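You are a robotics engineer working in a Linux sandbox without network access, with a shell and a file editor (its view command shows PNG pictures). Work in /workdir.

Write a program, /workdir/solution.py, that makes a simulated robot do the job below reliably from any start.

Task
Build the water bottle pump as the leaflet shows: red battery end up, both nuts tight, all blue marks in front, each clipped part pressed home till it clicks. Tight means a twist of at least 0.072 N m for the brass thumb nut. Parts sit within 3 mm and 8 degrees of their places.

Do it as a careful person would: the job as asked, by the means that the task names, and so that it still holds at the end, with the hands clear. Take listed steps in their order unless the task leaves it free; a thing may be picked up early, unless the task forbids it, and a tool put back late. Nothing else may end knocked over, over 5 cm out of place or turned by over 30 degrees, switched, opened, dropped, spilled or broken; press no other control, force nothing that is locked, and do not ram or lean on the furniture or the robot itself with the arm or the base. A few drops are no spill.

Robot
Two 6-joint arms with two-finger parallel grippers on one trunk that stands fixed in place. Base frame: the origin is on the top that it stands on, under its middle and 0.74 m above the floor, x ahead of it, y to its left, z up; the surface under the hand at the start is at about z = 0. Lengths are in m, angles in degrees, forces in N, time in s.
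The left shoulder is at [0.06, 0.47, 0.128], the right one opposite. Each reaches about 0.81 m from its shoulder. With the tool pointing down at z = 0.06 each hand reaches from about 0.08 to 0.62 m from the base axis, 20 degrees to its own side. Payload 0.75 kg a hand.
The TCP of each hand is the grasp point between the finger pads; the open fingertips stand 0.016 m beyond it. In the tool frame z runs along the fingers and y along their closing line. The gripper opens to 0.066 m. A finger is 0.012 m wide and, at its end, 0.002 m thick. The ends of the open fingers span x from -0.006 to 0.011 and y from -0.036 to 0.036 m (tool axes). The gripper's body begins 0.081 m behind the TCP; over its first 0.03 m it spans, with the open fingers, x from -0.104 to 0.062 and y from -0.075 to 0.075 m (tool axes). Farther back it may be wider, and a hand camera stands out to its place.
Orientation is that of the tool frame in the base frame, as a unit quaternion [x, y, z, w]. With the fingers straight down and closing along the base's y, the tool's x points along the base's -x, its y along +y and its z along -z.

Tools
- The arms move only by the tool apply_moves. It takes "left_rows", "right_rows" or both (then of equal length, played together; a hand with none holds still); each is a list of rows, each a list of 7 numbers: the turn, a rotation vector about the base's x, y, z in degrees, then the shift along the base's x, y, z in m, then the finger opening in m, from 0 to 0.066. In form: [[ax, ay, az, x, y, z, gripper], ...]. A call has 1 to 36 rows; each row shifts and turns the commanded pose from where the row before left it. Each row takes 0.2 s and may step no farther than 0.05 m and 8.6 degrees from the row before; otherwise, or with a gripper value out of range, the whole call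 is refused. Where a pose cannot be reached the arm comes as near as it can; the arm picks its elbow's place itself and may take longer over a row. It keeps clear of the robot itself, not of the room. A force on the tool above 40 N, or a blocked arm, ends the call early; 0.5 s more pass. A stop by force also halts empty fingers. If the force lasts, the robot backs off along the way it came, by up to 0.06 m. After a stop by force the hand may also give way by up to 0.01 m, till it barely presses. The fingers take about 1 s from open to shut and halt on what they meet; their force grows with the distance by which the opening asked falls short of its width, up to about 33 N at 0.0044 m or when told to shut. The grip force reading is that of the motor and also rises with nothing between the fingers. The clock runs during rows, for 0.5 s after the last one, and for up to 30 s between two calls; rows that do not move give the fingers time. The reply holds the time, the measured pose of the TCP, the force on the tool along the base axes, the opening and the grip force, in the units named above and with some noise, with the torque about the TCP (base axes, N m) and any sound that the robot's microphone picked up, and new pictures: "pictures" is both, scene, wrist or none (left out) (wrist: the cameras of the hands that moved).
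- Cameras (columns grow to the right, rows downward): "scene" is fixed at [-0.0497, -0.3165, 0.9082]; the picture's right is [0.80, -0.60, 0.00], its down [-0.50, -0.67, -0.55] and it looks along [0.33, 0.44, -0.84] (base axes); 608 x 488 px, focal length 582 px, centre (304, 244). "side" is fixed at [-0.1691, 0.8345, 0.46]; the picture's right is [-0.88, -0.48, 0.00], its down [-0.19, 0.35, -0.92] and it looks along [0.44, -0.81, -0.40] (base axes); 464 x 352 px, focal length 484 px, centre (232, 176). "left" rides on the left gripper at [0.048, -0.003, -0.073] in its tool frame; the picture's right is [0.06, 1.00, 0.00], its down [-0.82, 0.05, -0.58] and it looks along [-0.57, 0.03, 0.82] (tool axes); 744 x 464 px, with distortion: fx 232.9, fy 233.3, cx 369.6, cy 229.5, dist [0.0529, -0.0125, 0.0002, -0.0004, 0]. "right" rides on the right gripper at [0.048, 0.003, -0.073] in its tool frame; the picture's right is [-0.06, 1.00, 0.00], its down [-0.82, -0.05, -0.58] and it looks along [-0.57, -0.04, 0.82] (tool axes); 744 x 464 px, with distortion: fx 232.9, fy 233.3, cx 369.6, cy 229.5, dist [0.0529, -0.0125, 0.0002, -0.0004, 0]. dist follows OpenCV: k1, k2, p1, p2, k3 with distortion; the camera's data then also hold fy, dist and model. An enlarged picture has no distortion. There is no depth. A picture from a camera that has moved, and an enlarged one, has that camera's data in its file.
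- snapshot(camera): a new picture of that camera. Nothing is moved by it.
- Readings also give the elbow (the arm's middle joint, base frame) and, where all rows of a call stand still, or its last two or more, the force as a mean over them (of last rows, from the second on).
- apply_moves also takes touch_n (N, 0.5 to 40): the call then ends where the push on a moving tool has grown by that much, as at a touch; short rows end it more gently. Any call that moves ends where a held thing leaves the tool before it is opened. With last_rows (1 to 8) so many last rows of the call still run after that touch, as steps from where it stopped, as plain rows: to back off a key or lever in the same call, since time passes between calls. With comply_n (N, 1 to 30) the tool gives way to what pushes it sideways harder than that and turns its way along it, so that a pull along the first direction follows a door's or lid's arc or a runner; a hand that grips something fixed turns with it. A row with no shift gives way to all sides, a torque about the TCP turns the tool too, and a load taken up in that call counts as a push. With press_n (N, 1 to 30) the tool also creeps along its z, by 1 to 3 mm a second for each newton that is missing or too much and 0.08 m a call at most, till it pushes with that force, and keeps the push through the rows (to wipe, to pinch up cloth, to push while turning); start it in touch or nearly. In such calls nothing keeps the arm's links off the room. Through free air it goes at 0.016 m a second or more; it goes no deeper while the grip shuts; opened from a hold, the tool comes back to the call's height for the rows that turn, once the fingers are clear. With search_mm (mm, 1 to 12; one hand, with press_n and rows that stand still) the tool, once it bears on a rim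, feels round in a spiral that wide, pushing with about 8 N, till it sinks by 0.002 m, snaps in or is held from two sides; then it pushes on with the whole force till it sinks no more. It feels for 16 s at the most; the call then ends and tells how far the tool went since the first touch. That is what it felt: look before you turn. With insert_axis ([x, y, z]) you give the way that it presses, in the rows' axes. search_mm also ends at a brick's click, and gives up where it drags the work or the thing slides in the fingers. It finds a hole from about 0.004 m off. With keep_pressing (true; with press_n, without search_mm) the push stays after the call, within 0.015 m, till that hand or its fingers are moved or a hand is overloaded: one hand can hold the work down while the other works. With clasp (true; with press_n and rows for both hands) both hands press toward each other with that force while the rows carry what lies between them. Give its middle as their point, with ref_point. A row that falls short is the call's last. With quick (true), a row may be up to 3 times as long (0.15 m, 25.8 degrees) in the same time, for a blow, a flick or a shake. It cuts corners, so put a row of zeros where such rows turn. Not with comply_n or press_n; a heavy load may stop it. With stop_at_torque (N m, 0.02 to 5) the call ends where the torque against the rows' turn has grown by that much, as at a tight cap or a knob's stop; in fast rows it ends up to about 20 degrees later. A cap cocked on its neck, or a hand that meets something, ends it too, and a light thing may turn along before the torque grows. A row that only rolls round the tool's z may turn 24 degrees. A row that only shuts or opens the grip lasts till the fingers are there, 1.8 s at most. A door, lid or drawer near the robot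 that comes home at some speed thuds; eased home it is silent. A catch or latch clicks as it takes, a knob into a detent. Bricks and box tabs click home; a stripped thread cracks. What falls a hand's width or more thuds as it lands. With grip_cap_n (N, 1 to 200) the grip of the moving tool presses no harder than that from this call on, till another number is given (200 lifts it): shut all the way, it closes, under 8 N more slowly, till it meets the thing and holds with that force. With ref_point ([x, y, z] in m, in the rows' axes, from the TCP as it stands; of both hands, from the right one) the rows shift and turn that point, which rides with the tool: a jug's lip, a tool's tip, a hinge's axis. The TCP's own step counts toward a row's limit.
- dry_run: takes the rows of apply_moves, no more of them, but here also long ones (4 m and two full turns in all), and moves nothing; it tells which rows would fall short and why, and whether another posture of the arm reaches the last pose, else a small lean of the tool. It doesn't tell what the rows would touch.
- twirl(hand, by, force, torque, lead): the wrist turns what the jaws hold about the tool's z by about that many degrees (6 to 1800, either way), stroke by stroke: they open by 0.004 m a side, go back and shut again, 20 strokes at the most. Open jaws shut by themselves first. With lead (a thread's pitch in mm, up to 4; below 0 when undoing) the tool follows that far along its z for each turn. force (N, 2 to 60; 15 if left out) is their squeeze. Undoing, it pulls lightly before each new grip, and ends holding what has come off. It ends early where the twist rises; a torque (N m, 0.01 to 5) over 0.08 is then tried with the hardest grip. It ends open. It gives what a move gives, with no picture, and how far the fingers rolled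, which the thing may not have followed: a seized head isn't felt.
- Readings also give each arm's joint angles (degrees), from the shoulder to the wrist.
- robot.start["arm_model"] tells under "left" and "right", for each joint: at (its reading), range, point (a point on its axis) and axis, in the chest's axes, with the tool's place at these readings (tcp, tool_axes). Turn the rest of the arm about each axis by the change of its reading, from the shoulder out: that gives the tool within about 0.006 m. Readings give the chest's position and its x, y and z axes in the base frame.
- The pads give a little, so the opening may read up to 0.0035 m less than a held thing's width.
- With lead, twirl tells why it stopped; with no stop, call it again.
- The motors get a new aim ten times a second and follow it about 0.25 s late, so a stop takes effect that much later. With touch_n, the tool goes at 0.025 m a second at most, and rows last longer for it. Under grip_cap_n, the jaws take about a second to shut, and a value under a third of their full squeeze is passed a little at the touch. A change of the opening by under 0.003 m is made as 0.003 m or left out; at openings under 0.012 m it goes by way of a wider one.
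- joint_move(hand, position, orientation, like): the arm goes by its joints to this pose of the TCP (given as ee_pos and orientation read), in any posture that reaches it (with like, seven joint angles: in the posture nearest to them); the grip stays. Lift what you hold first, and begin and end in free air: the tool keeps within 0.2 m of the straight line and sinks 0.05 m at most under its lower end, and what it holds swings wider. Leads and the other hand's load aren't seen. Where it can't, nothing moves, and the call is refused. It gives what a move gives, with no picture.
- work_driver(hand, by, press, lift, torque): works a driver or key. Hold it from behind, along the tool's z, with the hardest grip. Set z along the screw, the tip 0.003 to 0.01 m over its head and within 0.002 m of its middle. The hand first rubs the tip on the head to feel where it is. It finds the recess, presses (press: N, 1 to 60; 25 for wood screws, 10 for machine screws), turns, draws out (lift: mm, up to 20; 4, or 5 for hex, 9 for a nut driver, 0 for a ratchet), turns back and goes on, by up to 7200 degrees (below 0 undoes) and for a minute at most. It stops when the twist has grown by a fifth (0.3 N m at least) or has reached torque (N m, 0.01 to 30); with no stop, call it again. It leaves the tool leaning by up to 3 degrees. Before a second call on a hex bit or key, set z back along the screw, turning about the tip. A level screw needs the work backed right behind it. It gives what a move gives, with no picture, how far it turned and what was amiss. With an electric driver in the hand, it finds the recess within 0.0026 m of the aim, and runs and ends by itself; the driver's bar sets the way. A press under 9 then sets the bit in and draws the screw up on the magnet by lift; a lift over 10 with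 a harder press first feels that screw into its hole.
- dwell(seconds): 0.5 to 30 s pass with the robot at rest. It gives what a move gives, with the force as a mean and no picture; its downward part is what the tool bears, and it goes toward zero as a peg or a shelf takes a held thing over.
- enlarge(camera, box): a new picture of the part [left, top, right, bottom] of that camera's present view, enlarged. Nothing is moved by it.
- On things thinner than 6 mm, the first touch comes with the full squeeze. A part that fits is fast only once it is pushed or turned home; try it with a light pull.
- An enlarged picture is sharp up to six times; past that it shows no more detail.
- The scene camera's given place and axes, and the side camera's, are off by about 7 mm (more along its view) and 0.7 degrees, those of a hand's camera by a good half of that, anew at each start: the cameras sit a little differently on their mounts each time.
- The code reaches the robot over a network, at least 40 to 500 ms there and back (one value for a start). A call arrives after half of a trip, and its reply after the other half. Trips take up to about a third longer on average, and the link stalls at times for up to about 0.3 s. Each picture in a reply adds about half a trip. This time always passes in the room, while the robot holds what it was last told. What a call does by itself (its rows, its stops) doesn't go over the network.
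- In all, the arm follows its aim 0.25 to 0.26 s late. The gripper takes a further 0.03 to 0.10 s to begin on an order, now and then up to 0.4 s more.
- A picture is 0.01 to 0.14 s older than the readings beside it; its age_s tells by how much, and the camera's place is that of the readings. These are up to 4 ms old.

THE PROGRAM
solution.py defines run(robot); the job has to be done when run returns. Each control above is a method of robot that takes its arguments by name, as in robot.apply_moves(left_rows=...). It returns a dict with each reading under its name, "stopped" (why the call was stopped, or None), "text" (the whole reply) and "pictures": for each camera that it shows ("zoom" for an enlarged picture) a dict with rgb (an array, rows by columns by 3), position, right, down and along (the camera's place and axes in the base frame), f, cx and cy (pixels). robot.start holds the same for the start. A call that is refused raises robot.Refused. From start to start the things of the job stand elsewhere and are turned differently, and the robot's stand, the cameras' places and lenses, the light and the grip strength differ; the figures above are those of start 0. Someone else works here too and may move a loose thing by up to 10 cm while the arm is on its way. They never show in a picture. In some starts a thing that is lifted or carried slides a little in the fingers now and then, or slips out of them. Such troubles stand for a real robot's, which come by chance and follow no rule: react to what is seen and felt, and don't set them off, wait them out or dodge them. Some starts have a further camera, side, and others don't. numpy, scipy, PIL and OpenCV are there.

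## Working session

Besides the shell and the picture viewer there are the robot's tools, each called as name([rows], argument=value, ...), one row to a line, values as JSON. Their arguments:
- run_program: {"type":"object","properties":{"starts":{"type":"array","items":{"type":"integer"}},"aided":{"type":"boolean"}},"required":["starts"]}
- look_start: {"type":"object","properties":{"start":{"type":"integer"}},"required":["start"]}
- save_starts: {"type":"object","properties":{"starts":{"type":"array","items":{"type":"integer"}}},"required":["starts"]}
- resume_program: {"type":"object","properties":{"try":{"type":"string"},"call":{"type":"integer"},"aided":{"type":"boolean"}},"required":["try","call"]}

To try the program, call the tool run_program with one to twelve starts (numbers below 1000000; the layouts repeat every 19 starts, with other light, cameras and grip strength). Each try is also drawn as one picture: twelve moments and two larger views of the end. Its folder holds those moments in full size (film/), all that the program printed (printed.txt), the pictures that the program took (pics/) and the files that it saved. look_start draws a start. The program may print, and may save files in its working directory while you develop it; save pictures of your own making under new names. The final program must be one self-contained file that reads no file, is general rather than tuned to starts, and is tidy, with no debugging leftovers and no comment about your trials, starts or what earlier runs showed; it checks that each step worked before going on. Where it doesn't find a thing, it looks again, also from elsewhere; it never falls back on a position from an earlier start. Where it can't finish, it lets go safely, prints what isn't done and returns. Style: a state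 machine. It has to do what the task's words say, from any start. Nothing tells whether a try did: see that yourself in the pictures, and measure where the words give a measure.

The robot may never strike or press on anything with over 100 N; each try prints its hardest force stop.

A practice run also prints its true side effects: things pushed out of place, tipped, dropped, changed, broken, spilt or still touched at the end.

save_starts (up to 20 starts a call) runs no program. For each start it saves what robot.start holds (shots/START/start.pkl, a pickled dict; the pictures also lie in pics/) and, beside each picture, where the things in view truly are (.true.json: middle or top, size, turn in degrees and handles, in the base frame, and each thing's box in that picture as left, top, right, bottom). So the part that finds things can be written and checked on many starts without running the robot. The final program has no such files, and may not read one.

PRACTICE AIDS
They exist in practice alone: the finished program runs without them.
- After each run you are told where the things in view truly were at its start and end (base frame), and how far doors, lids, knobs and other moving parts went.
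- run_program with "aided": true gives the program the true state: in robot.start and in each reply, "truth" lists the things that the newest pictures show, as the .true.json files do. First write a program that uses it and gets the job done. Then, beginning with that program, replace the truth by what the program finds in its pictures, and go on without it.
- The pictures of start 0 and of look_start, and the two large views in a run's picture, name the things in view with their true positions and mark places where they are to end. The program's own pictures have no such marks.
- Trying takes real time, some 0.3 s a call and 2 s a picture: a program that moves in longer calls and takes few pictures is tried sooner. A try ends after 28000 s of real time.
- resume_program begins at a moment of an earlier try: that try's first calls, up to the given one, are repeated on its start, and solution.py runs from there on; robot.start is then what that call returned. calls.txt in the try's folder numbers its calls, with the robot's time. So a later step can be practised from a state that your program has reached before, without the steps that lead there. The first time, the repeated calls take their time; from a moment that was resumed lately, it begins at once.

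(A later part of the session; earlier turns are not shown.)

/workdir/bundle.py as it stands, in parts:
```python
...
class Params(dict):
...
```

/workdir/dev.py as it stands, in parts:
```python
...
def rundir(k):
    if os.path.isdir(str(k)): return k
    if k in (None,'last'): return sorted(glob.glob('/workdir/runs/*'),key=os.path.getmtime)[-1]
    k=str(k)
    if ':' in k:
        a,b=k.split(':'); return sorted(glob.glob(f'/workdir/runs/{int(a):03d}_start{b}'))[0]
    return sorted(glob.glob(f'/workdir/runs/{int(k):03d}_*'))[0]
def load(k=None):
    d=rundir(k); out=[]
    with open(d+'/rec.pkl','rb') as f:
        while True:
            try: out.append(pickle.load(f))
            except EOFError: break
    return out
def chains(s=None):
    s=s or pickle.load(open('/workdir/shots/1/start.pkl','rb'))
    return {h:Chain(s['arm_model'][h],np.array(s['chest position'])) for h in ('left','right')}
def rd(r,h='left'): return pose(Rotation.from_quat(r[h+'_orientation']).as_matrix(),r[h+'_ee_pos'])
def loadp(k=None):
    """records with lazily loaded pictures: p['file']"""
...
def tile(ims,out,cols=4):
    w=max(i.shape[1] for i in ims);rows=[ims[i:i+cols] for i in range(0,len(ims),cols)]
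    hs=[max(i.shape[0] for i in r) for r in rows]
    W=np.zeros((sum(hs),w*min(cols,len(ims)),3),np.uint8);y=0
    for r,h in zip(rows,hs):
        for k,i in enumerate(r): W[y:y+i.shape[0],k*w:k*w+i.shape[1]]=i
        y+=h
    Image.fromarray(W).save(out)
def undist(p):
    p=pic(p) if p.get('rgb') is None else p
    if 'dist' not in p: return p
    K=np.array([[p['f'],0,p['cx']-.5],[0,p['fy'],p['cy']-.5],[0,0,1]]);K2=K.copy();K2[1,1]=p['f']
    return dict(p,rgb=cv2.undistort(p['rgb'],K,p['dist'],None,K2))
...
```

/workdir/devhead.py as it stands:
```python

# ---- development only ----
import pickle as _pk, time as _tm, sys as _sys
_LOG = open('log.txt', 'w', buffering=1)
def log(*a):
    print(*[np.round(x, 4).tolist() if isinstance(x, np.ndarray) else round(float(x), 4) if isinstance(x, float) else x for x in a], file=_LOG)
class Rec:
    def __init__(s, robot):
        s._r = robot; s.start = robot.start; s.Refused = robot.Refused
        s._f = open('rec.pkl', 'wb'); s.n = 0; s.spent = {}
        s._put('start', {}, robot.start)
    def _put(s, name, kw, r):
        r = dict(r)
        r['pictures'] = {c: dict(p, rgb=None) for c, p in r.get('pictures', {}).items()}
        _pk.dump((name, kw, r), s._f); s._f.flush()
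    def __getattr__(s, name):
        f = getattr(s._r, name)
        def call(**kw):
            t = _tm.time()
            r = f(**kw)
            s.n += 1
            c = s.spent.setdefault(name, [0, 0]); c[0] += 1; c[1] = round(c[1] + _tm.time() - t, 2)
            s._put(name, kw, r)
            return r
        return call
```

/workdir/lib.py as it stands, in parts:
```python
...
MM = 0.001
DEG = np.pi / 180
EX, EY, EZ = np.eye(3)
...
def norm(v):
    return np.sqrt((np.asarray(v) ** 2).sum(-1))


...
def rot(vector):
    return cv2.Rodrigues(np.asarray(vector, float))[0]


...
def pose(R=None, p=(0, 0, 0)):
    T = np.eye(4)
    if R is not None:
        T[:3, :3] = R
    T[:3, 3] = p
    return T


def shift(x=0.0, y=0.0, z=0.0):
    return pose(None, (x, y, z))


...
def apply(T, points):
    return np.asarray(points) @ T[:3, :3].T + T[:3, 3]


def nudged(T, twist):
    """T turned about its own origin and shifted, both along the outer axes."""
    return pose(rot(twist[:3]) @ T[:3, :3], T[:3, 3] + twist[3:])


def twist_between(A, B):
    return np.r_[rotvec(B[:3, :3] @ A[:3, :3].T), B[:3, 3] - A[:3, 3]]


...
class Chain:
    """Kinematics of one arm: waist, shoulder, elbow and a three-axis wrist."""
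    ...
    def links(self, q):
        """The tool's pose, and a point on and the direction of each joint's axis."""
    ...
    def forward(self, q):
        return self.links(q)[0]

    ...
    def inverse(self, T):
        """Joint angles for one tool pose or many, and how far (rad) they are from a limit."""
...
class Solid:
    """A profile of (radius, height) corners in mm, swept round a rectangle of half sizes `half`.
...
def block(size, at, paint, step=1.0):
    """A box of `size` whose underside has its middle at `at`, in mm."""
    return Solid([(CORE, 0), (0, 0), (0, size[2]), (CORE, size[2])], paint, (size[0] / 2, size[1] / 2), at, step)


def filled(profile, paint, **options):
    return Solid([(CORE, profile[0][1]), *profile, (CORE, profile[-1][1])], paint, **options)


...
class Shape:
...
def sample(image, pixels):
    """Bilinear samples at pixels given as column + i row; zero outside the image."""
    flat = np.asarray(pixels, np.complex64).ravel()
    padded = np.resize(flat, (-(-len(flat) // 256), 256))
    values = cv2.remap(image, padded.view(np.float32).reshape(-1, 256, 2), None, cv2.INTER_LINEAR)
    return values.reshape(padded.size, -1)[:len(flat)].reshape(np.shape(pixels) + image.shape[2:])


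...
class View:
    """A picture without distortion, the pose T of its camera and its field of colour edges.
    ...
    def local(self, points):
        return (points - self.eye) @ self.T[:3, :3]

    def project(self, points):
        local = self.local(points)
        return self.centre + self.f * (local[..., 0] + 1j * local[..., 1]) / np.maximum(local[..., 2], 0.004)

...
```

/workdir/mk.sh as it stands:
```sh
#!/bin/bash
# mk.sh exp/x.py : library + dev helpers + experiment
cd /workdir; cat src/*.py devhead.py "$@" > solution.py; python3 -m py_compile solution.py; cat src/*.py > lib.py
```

```bash
cd /workdir; cat > exp/sysid.py <<'E'
def run(robot):
    robot=Rec(robot); s=robot.start
    rng=np.random.default_rng(0)
    C={h:Chain(s['arm_model'][h],np.array(s['chest position'])) for h in ('left','right')}
    DOWN=np.diag([-1.,1,-1]);cmd={};out=[]
    home={'left':pose(rot(EZ*-.3)@DOWN,[.345,.12,.2]),'right':pose(rot(EZ*.3)@DOWN,[.40,-.40,.16])}
    def jm(h,T):
        robot.joint_move(hand=h,position=T[:3,3].tolist(),orientation=Rotation.from_matrix(T[:3,:3]).as_quat().tolist());cmd[h]=T
    def go(Q,tag,n=1,still=0):
        kw={};q0={h:C[h].inverse(cmd[h])[0] for h in C}
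        for h in C:
            P=[cmd[h]]+[C[h].forward(q0[h]+(Q[h]-q0[h])*i/n) for i in range(1,n+1)];cmd[h]=P[-1]
            kw[h+'_rows']=[[*(t[:3]/DEG),*t[3:],0.066] for t in (twist_between(a,b) for a,b in zip(P,P[1:]))]+[[0]*6+[.066]]*still
        r=robot.apply_moves(**kw);r.pop('pictures');out.append((tag,q0,dict(Q),r))
    jm('right',home['right']);jm('left',home['left'])
    H={h:C[h].inverse(home[h])[0] for h in C};Q=dict(H)
    d=np.array([1,1,-1,1,1,1])*DEG
    for sg,step,n in ((1,.02,24),(-1,.07,20),(1,.2,16)):
        Q={h:Q[h]+sg*2*d for h in C};go(Q,'pre',3,2)
        for i in range(n):
            Q={h:Q[h]+sg*step*d for h in C};go(Q,f's{step}',1,1)
    for n in (1,4):
      for i in range(12):
        Q={h:H[h]+rng.normal(size=6)*0.3*DEG for h in C}
        go({h:Q[h]-2*d for h in C},'back',1);go(Q,f'app{n}',n,1)
    for i in range(25):
        Q={h:C[h].inverse(nudged(home[h],np.r_[rng.uniform(-.5,.5,3),rng.uniform(-.1,0.02),rng.uniform(0,.15)*(1 if h=='left' else -1),rng.uniform(0,.05)]))[0] for h in C}
        if all(C[h].inverse(C[h].forward(Q[h]))[1]>0.02 for h in C): go(Q,'big',14,1)
    _pk.dump(out,open('out.pkl','wb'))
E
./mk.sh exp/sysid.py
```

```text
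(no output)
```

run_program(starts=[2,3])

```text
start 2: the program crashed; ended at 66 s after 66 calls; force stops 0; side effects: none; picture: runs/006_start2/film.png
truly, at the start (base frame, m): red valve middle [0.284, 0.089, 0.017], turned -16.0 degrees; blue battery middle [0.296, 0.21, 0.042], turned -46.0 degrees; white spacer middle [0.31, 0.25, 0.043], turned -90.0 degrees; white spacer middle [0.31, 0.31, 0.043], turned -90.0 degrees; green circuit board middle [0.395, 0.25, 0.027], turned -90.0 degrees; blue lamp ring middle [0.352, -0.177, 0.013], turned 150.0 degrees; pump head middle [0.253, 0.183, 0.02], turned 93.0 degrees; pump motor middle [0.231, 0.431, 0.012], turned -140.0 degrees; brass thumb nut middle [0.24, -0.015, 0.014], turned -90.0 degrees; brass thumb nut middle [0.238, -0.114, 0.014], turned -102.0 degrees; black pump shell middle [0.447, -0.019, 0.038], turned -28.0 degrees; grey pump lid middle [0.32, -0.05, 0.022], turned -90.0 degrees; silver key middle [0.167, -0.127, 0.008], turned 61.0 degrees; steel spout middle [0.469, -0.115, 0.011], turned 142.0 degrees; pump base middle [0.345, 0.085, 0.067], turned -90.0 degrees; pump parts board middle [0.325, 0.085, 0.026], turned -90.0 degrees
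truly, at the end (base frame, m): red valve middle [0.284, 0.089, 0.017], turned -16.0 degrees; blue battery middle [0.296, 0.21, 0.042], turned -46.0 degrees; white spacer middle [0.31, 0.25, 0.043], turned -90.0 degrees; white spacer middle [0.31, 0.31, 0.043], turned -90.0 degrees; green circuit board middle [0.395, 0.25, 0.027], turned -90.0 degrees; blue lamp ring middle [0.352, -0.177, 0.013], turned 150.0 degrees; pump head middle [0.253, 0.183, 0.02], turned 93.0 degrees; pump motor middle [0.231, 0.431, 0.012], turned -140.0 degrees; brass thumb nut middle [0.24, -0.015, 0.014], turned -90.0 degrees; brass thumb nut middle [0.238, -0.114, 0.014], turned -102.0 degrees; black pump shell middle [0.447, -0.019, 0.038], turned -28.0 degrees; grey pump lid middle [0.32, -0.05, 0.022], turned -90.0 degrees; silver key middle [0.167, -0.127, 0.008], turned 61.0 degrees; steel spout middle [0.469, -0.115, 0.011], turned 142.0 degrees; pump base middle [0.345, 0.085, 0.067], turned -90.0 degrees; pump parts board middle [0.325, 0.085, 0.026], turned -90.0 degrees
Traceback (most recent call last):
  File "solution.py", line 624, in run
    go({h:Q[h]-2*d for h in C},'back',1);go(Q,f'app{n}',n,1)
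    ~~^^^^^^^^^^^^^^^^^^^^^^^^^^^^^^^^^^
  File "solution.py", line 613, in go
    r=robot.apply_moves(**kw);r.pop('pictures');out.append((tag,q0,dict(Q),r))
  File "solution.py", line 594, in call
    r = f(**kw)
Refused: row 1 steps farther than a row can; nothing moved

start 3: the program crashed; ended at 65 s after 66 calls; force stops 0; side effects: none; picture: runs/006_start3/film.png
truly, at the start (base frame, m): red valve middle [0.394, 0.338, 0.017], turned -26.0 degrees; blue battery middle [0.328, 0.196, 0.042], turned 158.0 degrees; white spacer middle [0.31, 0.25, 0.043], turned -90.0 degrees; white spacer middle [0.31, 0.31, 0.043], turned -90.0 degrees; green circuit board middle [0.395, 0.25, 0.027], turned -90.0 degrees; blue lamp ring middle [0.146, -0.161, 0.004], turned 96.0 degrees; pump head middle [0.355, 0.365, 0.02], turned 75.0 degrees; pump motor middle [0.262, 0.137, 0.021], turned -40.0 degrees; brass thumb nut middle [0.24, -0.015, 0.014], turned -90.0 degrees; brass thumb nut middle [0.24, -0.07, 0.014], turned -90.0 degrees; black pump shell middle [0.415, -0.016, 0.038], turned 169.0 degrees; grey pump lid middle [0.304, -0.076, 0.022], turned 100.0 degrees; silver key middle [0.215, -0.138, 0.017], turned 42.0 degrees; steel spout middle [0.401, -0.114, 0.016], turned 142.0 degrees; green staff t-shirt middle [0.588, 0.398, 0.048], its own corners (two of the hem, then the upper outer ends) [[0.682, 0.406, 0.008], [0.578, 0.378, 0.006], [0.668, 0.527, 0.016], [0.657, 0.338, 0.005]], the middle of its top edge [0.477, 0.43, 0.008], 12% lying open; tea towel middle [0.291, 0.532, 0.02], its own corners [[0.404, 0.457, 0.029], [0.404, 0.606, 0.005], [0.19, 0.606, 0.005], [0.182, 0.461, 0.024]], 25% lying open
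truly, at the end (base frame, m): red valve middle [0.394, 0.338, 0.017], turned -26.0 degrees; blue battery middle [0.328, 0.196, 0.042], turned 158.0 degrees; white spacer middle [0.31, 0.25, 0.043], turned -90.0 degrees; white spacer middle [0.31, 0.31, 0.043], turned -90.0 degrees; green circuit board middle [0.395, 0.25, 0.027], turned -90.0 degrees; blue lamp ring middle [0.146, -0.161, 0.004], turned 96.0 degrees; pump head middle [0.355, 0.365, 0.02], turned 75.0 degrees; pump motor middle [0.262, 0.137, 0.021], turned -40.0 degrees; brass thumb nut middle [0.24, -0.015, 0.014], turned -90.0 degrees; brass thumb nut middle [0.24, -0.07, 0.014], turned -90.0 degrees; black pump shell middle [0.415, -0.016, 0.038], turned 169.0 degrees; grey pump lid middle [0.304, -0.076, 0.022], turned 100.0 degrees; silver key middle [0.215, -0.138, 0.017], turned 42.0 degrees; steel spout middle [0.401, -0.114, 0.016], turned 142.0 degrees; pump base middle [0.345, 0.085, 0.067], turned -90.0 degrees; pump parts board middle [0.325, 0.085, 0.026], turned -90.0 degrees
Traceback (most recent call last):
  File "solution.py", line 624, in run
    go({h:Q[h]-2*d for h in C},'back',1);go(Q,f'app{n}',n,1)
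    ~~^^^^^^^^^^^^^^^^^^^^^^^^^^^^^^^^^^
  File "solution.py", line 613, in go
    r=robot.apply_moves(**kw);r.pop('pictures');out.append((tag,q0,dict(Q),r))
  File "solution.py", line 594, in call
    r = f(**kw)
Refused: row 1 steps farther than a row can; nothing moved
```

```bash
cd /workdir; cat > t4.py <<'E'
from dev import *
for run in ('6:2','6:3'):
  out=pickle.load(open(rundir(run)+'/out.pkl','rb'));C=chains(load(run)[0][2])
  for h,c in C.items():
    print(run,h)
    for tag in ('s0.02','s0.07','s0.2','app1','app4'):
        E=np.array([(c.inverse(rd(r,h))[0]-Q[h])/DEG for t,q0,Q,r in out if t==tag])
        X=np.array([(rd(r,h)-c.forward(Q[h]))[:3,3]/MM for t,q0,Q,r in out if t==tag])
        print('  ',tag,E.mean(0),E.std(0),X.std(0))
        if run=='6:2' and h=='left' and tag[0]=='s': print(E[:,:3].T)
    L=[x for x in out if x[0]=='big']
    def grav(q):
        T,p,a=c.links(q);m=[(0.9,(p[1]+p[2])/2,2),(0.9,(p[2]+p[3])/2,3),(1.0,apply(T,[-0.01,0,-0.11]),6)]
        return sum(np.where(np.arange(6)<k,(np.cross(x-p,-9.81*w*EZ)*a).sum(1),0) for w,x,k in m)
    Gv=np.array([grav(x[2][h]) for x in L]);E=np.array([(c.inverse(rd(r,h))[0]-Q[h])/DEG for t,q0,Q,r in L]);D=np.array([Q[h]-q0[h] for t,q0,Q,r in L])
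    for j in range(6):
        k=np.abs(D[:,j])>0.03;A=np.column_stack([Gv[k,j],np.sign(D[k,j])]);x=np.linalg.lstsq(A,E[k,j],rcond=1e-6)[0]
        print(x.round(3).tolist(),round((A@x-E[k,j]).std(),2),end=' ')
    print()
E
python3 t4.py
```

```text
Traceback (most recent call last):
  File "/workdir/t4.py", line 3, in <module>
    out=pickle.load(open(rundir(run)+'/out.pkl','rb'));C=chains(load(run)[0][2])
                    ~~~~^^^^^^^^^^^^^^^^^^^^^^^^^^^^^
FileNotFoundError: [Errno 2] No such file or directory: '/workdir/runs/006_start2/out.pkl'
```

```bash
cd /workdir; cat > t5.py <<'E'
from dev import *
for run in ('6:2','6:3'):
  R=load(run);C=chains(R[0][2])
  for h,c in C.items():
    E=[];X=[]
    for n,kw,r in R[1:]:
        if n=='joint_move':
            if kw['hand']==h: cmd=pose(Rotation.from_quat(kw['orientation']).as_matrix(),kw['position'])
            continue
        for row in kw[h+'_rows']: cmd=nudged(cmd,np.array(row[:6])*([DEG]*3+[1]*3))
        E.append((c.inverse(rd(r,h))[0]-c.inverse(cmd)[0])/DEG);X.append((rd(r,h)-cmd)[:3,3]/MM)
    E=np.array(E);X=np.array(X);print(run,h)
    for a,b in((0,25),(25,46),(46,63)):
        print('  ',E[a:b].mean(0),E[a:b].std(0),X[a:b].std(0))
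        if run=='6:2' and h=='left': print(E[a:b,:3].T)
E
python3 t5.py
```

```text
6:2 left
   [-0.28  0.45  1.08 -0.24 -0.2  -0.18] [0.04 0.22 0.24 0.08 0.14 0.06] [0.56 0.59 0.52]
[[-0.27 -0.29 -0.31 -0.33 -0.34 -0.23 -0.24 -0.26 -0.2  -0.22 -0.24 -0.21 -0.24 -0.27 -0.24 -0.26 -0.28 -0.24 -0.26 -0.28 -0.33 -0.35 -0.37 -0.28 -0.3 ]
 [ 0.15  0.14  0.12  0.1   0.38  0.36  0.32  0.3   0.29  0.27  0.25  0.22  0.58  0.63  0.66  0.64  0.62  0.53  0.51  0.49  0.73  0.71  0.69  0.75  0.73]
 [ 1.4   1.45  1.47  1.49  1.19  1.15  1.2   1.22  1.23  1.25  1.27  1.32  0.91  0.83  0.8   0.82  0.84  0.96  0.98  1.    0.8   0.82  0.84  0.81  0.83]]
   [0.29 1.92 0.08 0.06 0.15 0.12] [0.09 0.09 0.14 0.15 0.17 0.09] [0.3  0.49 0.27]
[[ 0.19  0.14  0.16  0.18  0.31  0.32  0.35  0.31  0.16  0.22  0.29  0.28  0.31  0.23  0.28  0.34  0.31  0.34  0.35  0.45  0.48]
 [ 1.97  1.88  1.86  1.92  1.7   1.75  1.84  1.84  1.99  1.97  1.87  1.9   1.96  2.05  1.99  2.05  1.99  1.98  2.04  1.88  1.83]
 [-0.05  0.07  0.2   0.14  0.36  0.32  0.18  0.28  0.03  0.02  0.14  0.13  0.07 -0.15  0.01 -0.04 -0.04 -0.07 -0.16  0.04  0.16]]
   [-0.29  0.36  1.27 -0.26 -0.32 -0.14] [0.08 0.12 0.15 0.13 0.16 0.1 ] [0.43 0.28 0.35]
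[[-0.35 -0.37 -0.41 -0.28 -0.35 -0.15 -0.18 -0.31 -0.14 -0.35 -0.29 -0.32 -0.22 -0.42 -0.25 -0.22 -0.27]
 [ 0.32  0.45  0.37  0.22  0.26  0.12  0.52  0.41  0.37  0.49  0.31  0.33  0.19  0.51  0.29  0.35  0.53]
 [ 1.33  1.1   1.24  1.49  1.39  1.53  1.05  1.22  1.14  1.26  1.37  1.37  1.47  1.1   1.28  1.22  1.05]]
6:2 right
   [-0.32  0.12  1.15 -0.29 -0.33 -0.16] [0.08 0.05 0.05 0.11 0.06 0.1 ] [0.3  0.32 0.23]
   [ 0.3   1.18 -0.02  0.05  0.18  0.17] [0.11 0.12 0.13 0.13 0.19 0.14] [0.24 0.57 0.2 ]
   [-0.45  0.14  0.98 -0.25 -0.06 -0.48] [0.08 0.08 0.1  0.1  0.13 0.07] [0.27 0.42 0.4 ]
6:3 left
   [-0.24  0.53  0.93 -0.19 -0.09 -0.18] [0.06 0.24 0.36 0.07 0.24 0.08] [0.49 0.76 0.3 ]
   [0.26 2.03 0.1  0.16 0.01 0.13] [0.06 0.19 0.23 0.1  0.12 0.09] [0.94 0.61 0.62]
   [-0.3   0.36  1.22 -0.25 -0.27 -0.29] [0.06 0.17 0.22 0.14 0.15 0.1 ] [0.65 0.5  0.42]
6:3 right
   [-0.2   0.22  0.93 -0.09 -0.15 -0.12] [0.07 0.09 0.12 0.06 0.09 0.07] [0.5  0.44 0.4 ]
   [ 0.28  1.19  0.08 -0.01  0.18  0.21] [0.1  0.12 0.15 0.1  0.19 0.1 ] [0.57 0.48 0.63]
   [-0.26  0.11  0.88 -0.23  0.01 -0.45] [0.08 0.14 0.21 0.09 0.21 0.16] [0.64 0.38 0.46]
```

```bash
cd /workdir
cat > t6.py <<'E'
from bundle import *
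def ring(P,k,ri,ro,h,x,y):
    return Solid([(P(k+'i',ri),9),(P(k+'o',ro),9),(P(k+'o',0),P(k+'h',h)),(P(k+'i',0),P(k+'h',0))],'dark',at=(P(k+'x',x),P(k+'y',y),0),step=2)
def make(P):
    return Shape(block((P('w',270),P('l',620),9),(0,0,0),'board',step=6),
      ring(P,'b',10,13,21,-15,100),ring(P,'m',4.5,12,16,-85,225),ring(P,'k',4.5,11,18,-85,-220),ring(P,'s',4.5,10,18,70,-283),
      block((P('pw',20),P('pd',8),44),(P('px',70),P('py',-243),9),'dark',2),
      *(block((P('rw',32),P('rd',6),12),(70,165+s*P('ry',22),9),'dark',2) for s in(-1,1)),
      *(block((P('cd',8),P('cw',36),P('ch',28)),(20+s*P('cx',33),0,9),'dark',2) for s in(-1,1)),
      filled([(P('nr',36),9),(P('nr',0),P('nh',22))],'dark',at=(20,0,0),step=2))
if __name__=='__main__':
  P=Params();sh=make(P);out=pickle.load(open('v/cal.pkl','rb'));G=[]
  for (run,h),L in out.items():
    R=loadp(run);y=.035 if run=='5:4' else .085
    for d in L:
        if d['score']>0.7:
            v=View(undist(R[d['i']-1][2]['pictures'][h]),d['true']);G.append((v,shift(.325,y)))
  x,y=np.meshgrid(np.arange(.3,-.26,-.0005),np.arange(.48,-.42,-.0005),indexing='ij');ims=[]
  for z in (0.018,):
    A=[]
    for v,T in G[::2]:
        X=apply(T,np.stack([x,y,0*x+z],-1));px=v.project(X)
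        a=sample(v.rgb,px);a[(px.imag>180)|(v.local(X)[...,2]<0.1)|(norm(X-v.eye)>.45)]=0;A.append(a)
    A=np.array(A);n=(A[...,1]>0).sum(0);A.sort(0);im=np.take_along_axis(A,(len(A)-1-n//2)[None,...,None],0)[0].copy()
    px=(.48-sh.hull[:,1])/.0005;py=(.3-sh.hull[:,0])/.0005
    for s in sh.solids:
        for p in apply(s.at,s.rims[0]): cv2.circle(im,(int((.48-p[1])/.0005),int((.3-p[0])/.0005)),0,(255,255,0))
    ims.append(im)
  tile(ims,'v/a.png',1)
E
python3 t6.py
```

```text
(no output)
```

View /workdir/v/a.png

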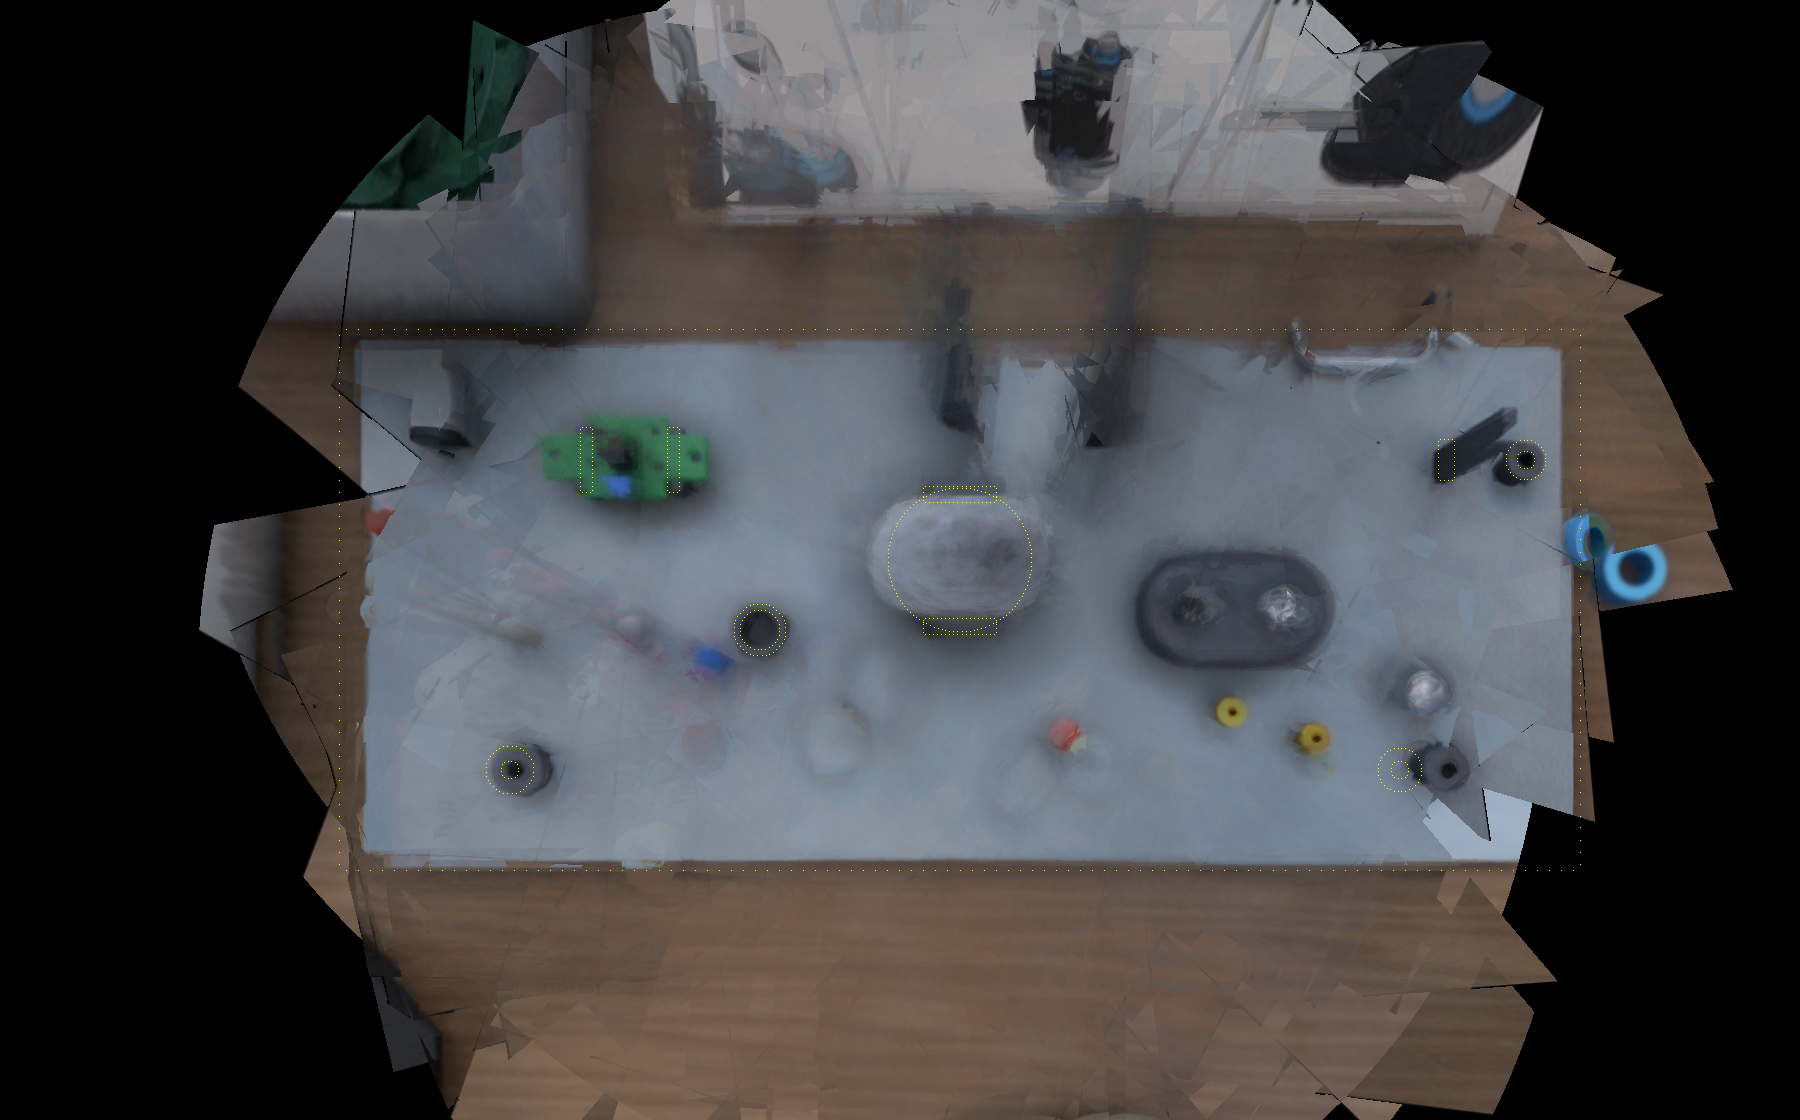

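```bash
cd /workdir && ls && cat mk.sh devhead.py dev.py && wc -l src/*.py
```

```text
__pycache__
bundle.py
dev.py
devhead.py
exp
lib.py
mk.sh
mont.py
pics
runs
shots
solution.py
src
start0
t1.py
t2.py
t3.py
t4.py
t5.py
t6.py
tru.py
v
#!/bin/bash
# mk.sh exp/x.py : library + dev helpers + experiment
cd /workdir; cat src/*.py devhead.py "$@" > solution.py; python3 -m py_compile solution.py; cat src/*.py > lib.py

# ---- development only ----
import pickle as _pk, time as _tm, sys as _sys
_LOG = open('log.txt', 'w', buffering=1)
def log(*a):
    print(*[np.round(x, 4).tolist() if isinstance(x, np.ndarray) else round(float(x), 4) if isinstance(x, float) else x for x in a], file=_LOG)
class Rec:
    def __init__(s, robot):
        s._r = robot; s.start = robot.start; s.Refused = robot.Refused
        s._f = open('rec.pkl', 'wb'); s.n = 0; s.spent = {}
        s._put('start', {}, robot.start)
    def _put(s, name, kw, r):
        r = dict(r)
        r['pictures'] = {c: dict(p, rgb=None) for c, p in r.get('pictures', {}).items()}
        _pk.dump((name, kw, r), s._f); s._f.flush()
    def __getattr__(s, name):
        f = getattr(s._r, name)
        def call(**kw):
            t = _tm.time()
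            r = f(**kw)
            s.n += 1
            c = s.spent.setdefault(name, [0, 0]); c[0] += 1; c[1] = round(c[1] + _tm.time() - t, 2)
            s._put(name, kw, r)
            return r
        return call
import pickle,glob,os,json,sys
import numpy as np, cv2
from PIL import Image
from lib import *
np.set_printoptions(precision=2,suppress=True,linewidth=200)
def rundir(k):
    if os.path.isdir(str(k)): return k
    if k in (None,'last'): return sorted(glob.glob('/workdir/runs/*'),key=os.path.getmtime)[-1]
    k=str(k)
    if ':' in k:
        a,b=k.split(':'); return sorted(glob.glob(f'/workdir/runs/{int(a):03d}_start{b}'))[0]
    return sorted(glob.glob(f'/workdir/runs/{int(k):03d}_*'))[0]
def load(k=None):
    d=rundir(k); out=[]
    with open(d+'/rec.pkl','rb') as f:
        while True:
            try: out.append(pickle.load(f))
            except EOFError: break
    return out
def chains(s=None):
    s=s or pickle.load(open('/workdir/shots/1/start.pkl','rb'))
    return {h:Chain(s['arm_model'][h],np.array(s['chest position'])) for h in ('left','right')}
def rd(r,h='left'): return pose(Rotation.from_quat(r[h+'_orientation']).as_matrix(),r[h+'_ee_pos'])
def loadp(k=None):
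    """records with lazily loaded pictures: p['file']"""
    d=rundir(k);R=load(k)
    import collections
    G=collections.defaultdict(dict)
    for f in glob.glob(d+'/pics/*.png'):
        n,c=os.path.basename(f)[:-4].split('_',1);G[int(n)][c]=f
    ns=iter(sorted(G))
    for n,kw,r in R:
        if r['pictures']:
            g=G[next(ns,None)]
            for c,p in r['pictures'].items(): p['file']=g.get(c)
    return R
def pic(p):
    return dict(p,rgb=np.array(Image.open(p['file']).convert('RGB')))
def draw(view,bodies,others=(),crop=True,size=460,col=(255,255,0),pad=25):
    E=visible_edges(view,bodies,others,most=3000)
    px=view.project(E[0]);px=px[view.shows(E[0])] if len(px) else px;H,W=view.clear.shape
    l,t,r,b=0,0,W,H
    if crop and len(px):
        l,r=int(max(0,px.real.min()-pad)),int(min(W,px.real.max()+pad));t,b=int(max(0,px.imag.min()-pad)),int(min(H,px.imag.max()+pad))
    s=size/max(r-l,b-t)
    im=(255*(view.rgb[t:b,l:r]/255.)**0.7).astype(np.uint8)
    im=cv2.resize(im,None,fx=s,fy=s,interpolation=cv2.INTER_CUBIC if s>1 else cv2.INTER_AREA)
    for p in px:
        x,y=int((p.real+.5-l)*s),int((p.imag+.5-t)*s)
        if 0<=x<im.shape[1] and 0<=y<im.shape[0]: im[y:y+1+(size>500),x:x+2]=col
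    return im
def tile(ims,out,cols=4):
    w=max(i.shape[1] for i in ims);rows=[ims[i:i+cols] for i in range(0,len(ims),cols)]
    hs=[max(i.shape[0] for i in r) for r in rows]
    W=np.zeros((sum(hs),w*min(cols,len(ims)),3),np.uint8);y=0
    for r,h in zip(rows,hs):
        for k,i in enumerate(r): W[y:y+i.shape[0],k*w:k*w+i.shape[1]]=i
        y+=h
    Image.fromarray(W).save(out)
def undist(p):
    p=pic(p) if p.get('rgb') is None else p
    if 'dist' not in p: return p
    K=np.array([[p['f'],0,p['cx']-.5],[0,p['fy'],p['cy']-.5],[0,0,1]]);K2=K.copy();K2[1,1]=p['f']
    return dict(p,rgb=cv2.undistort(p['rgb'],K,p['dist'],None,K2))
U6=np.array([DEG]*3+[MM]*3)
  139 src/a_geom.py
  187 src/b_shapes.py
   39 src/c_parts.py
  209 src/d_vision.py
  574 total
```

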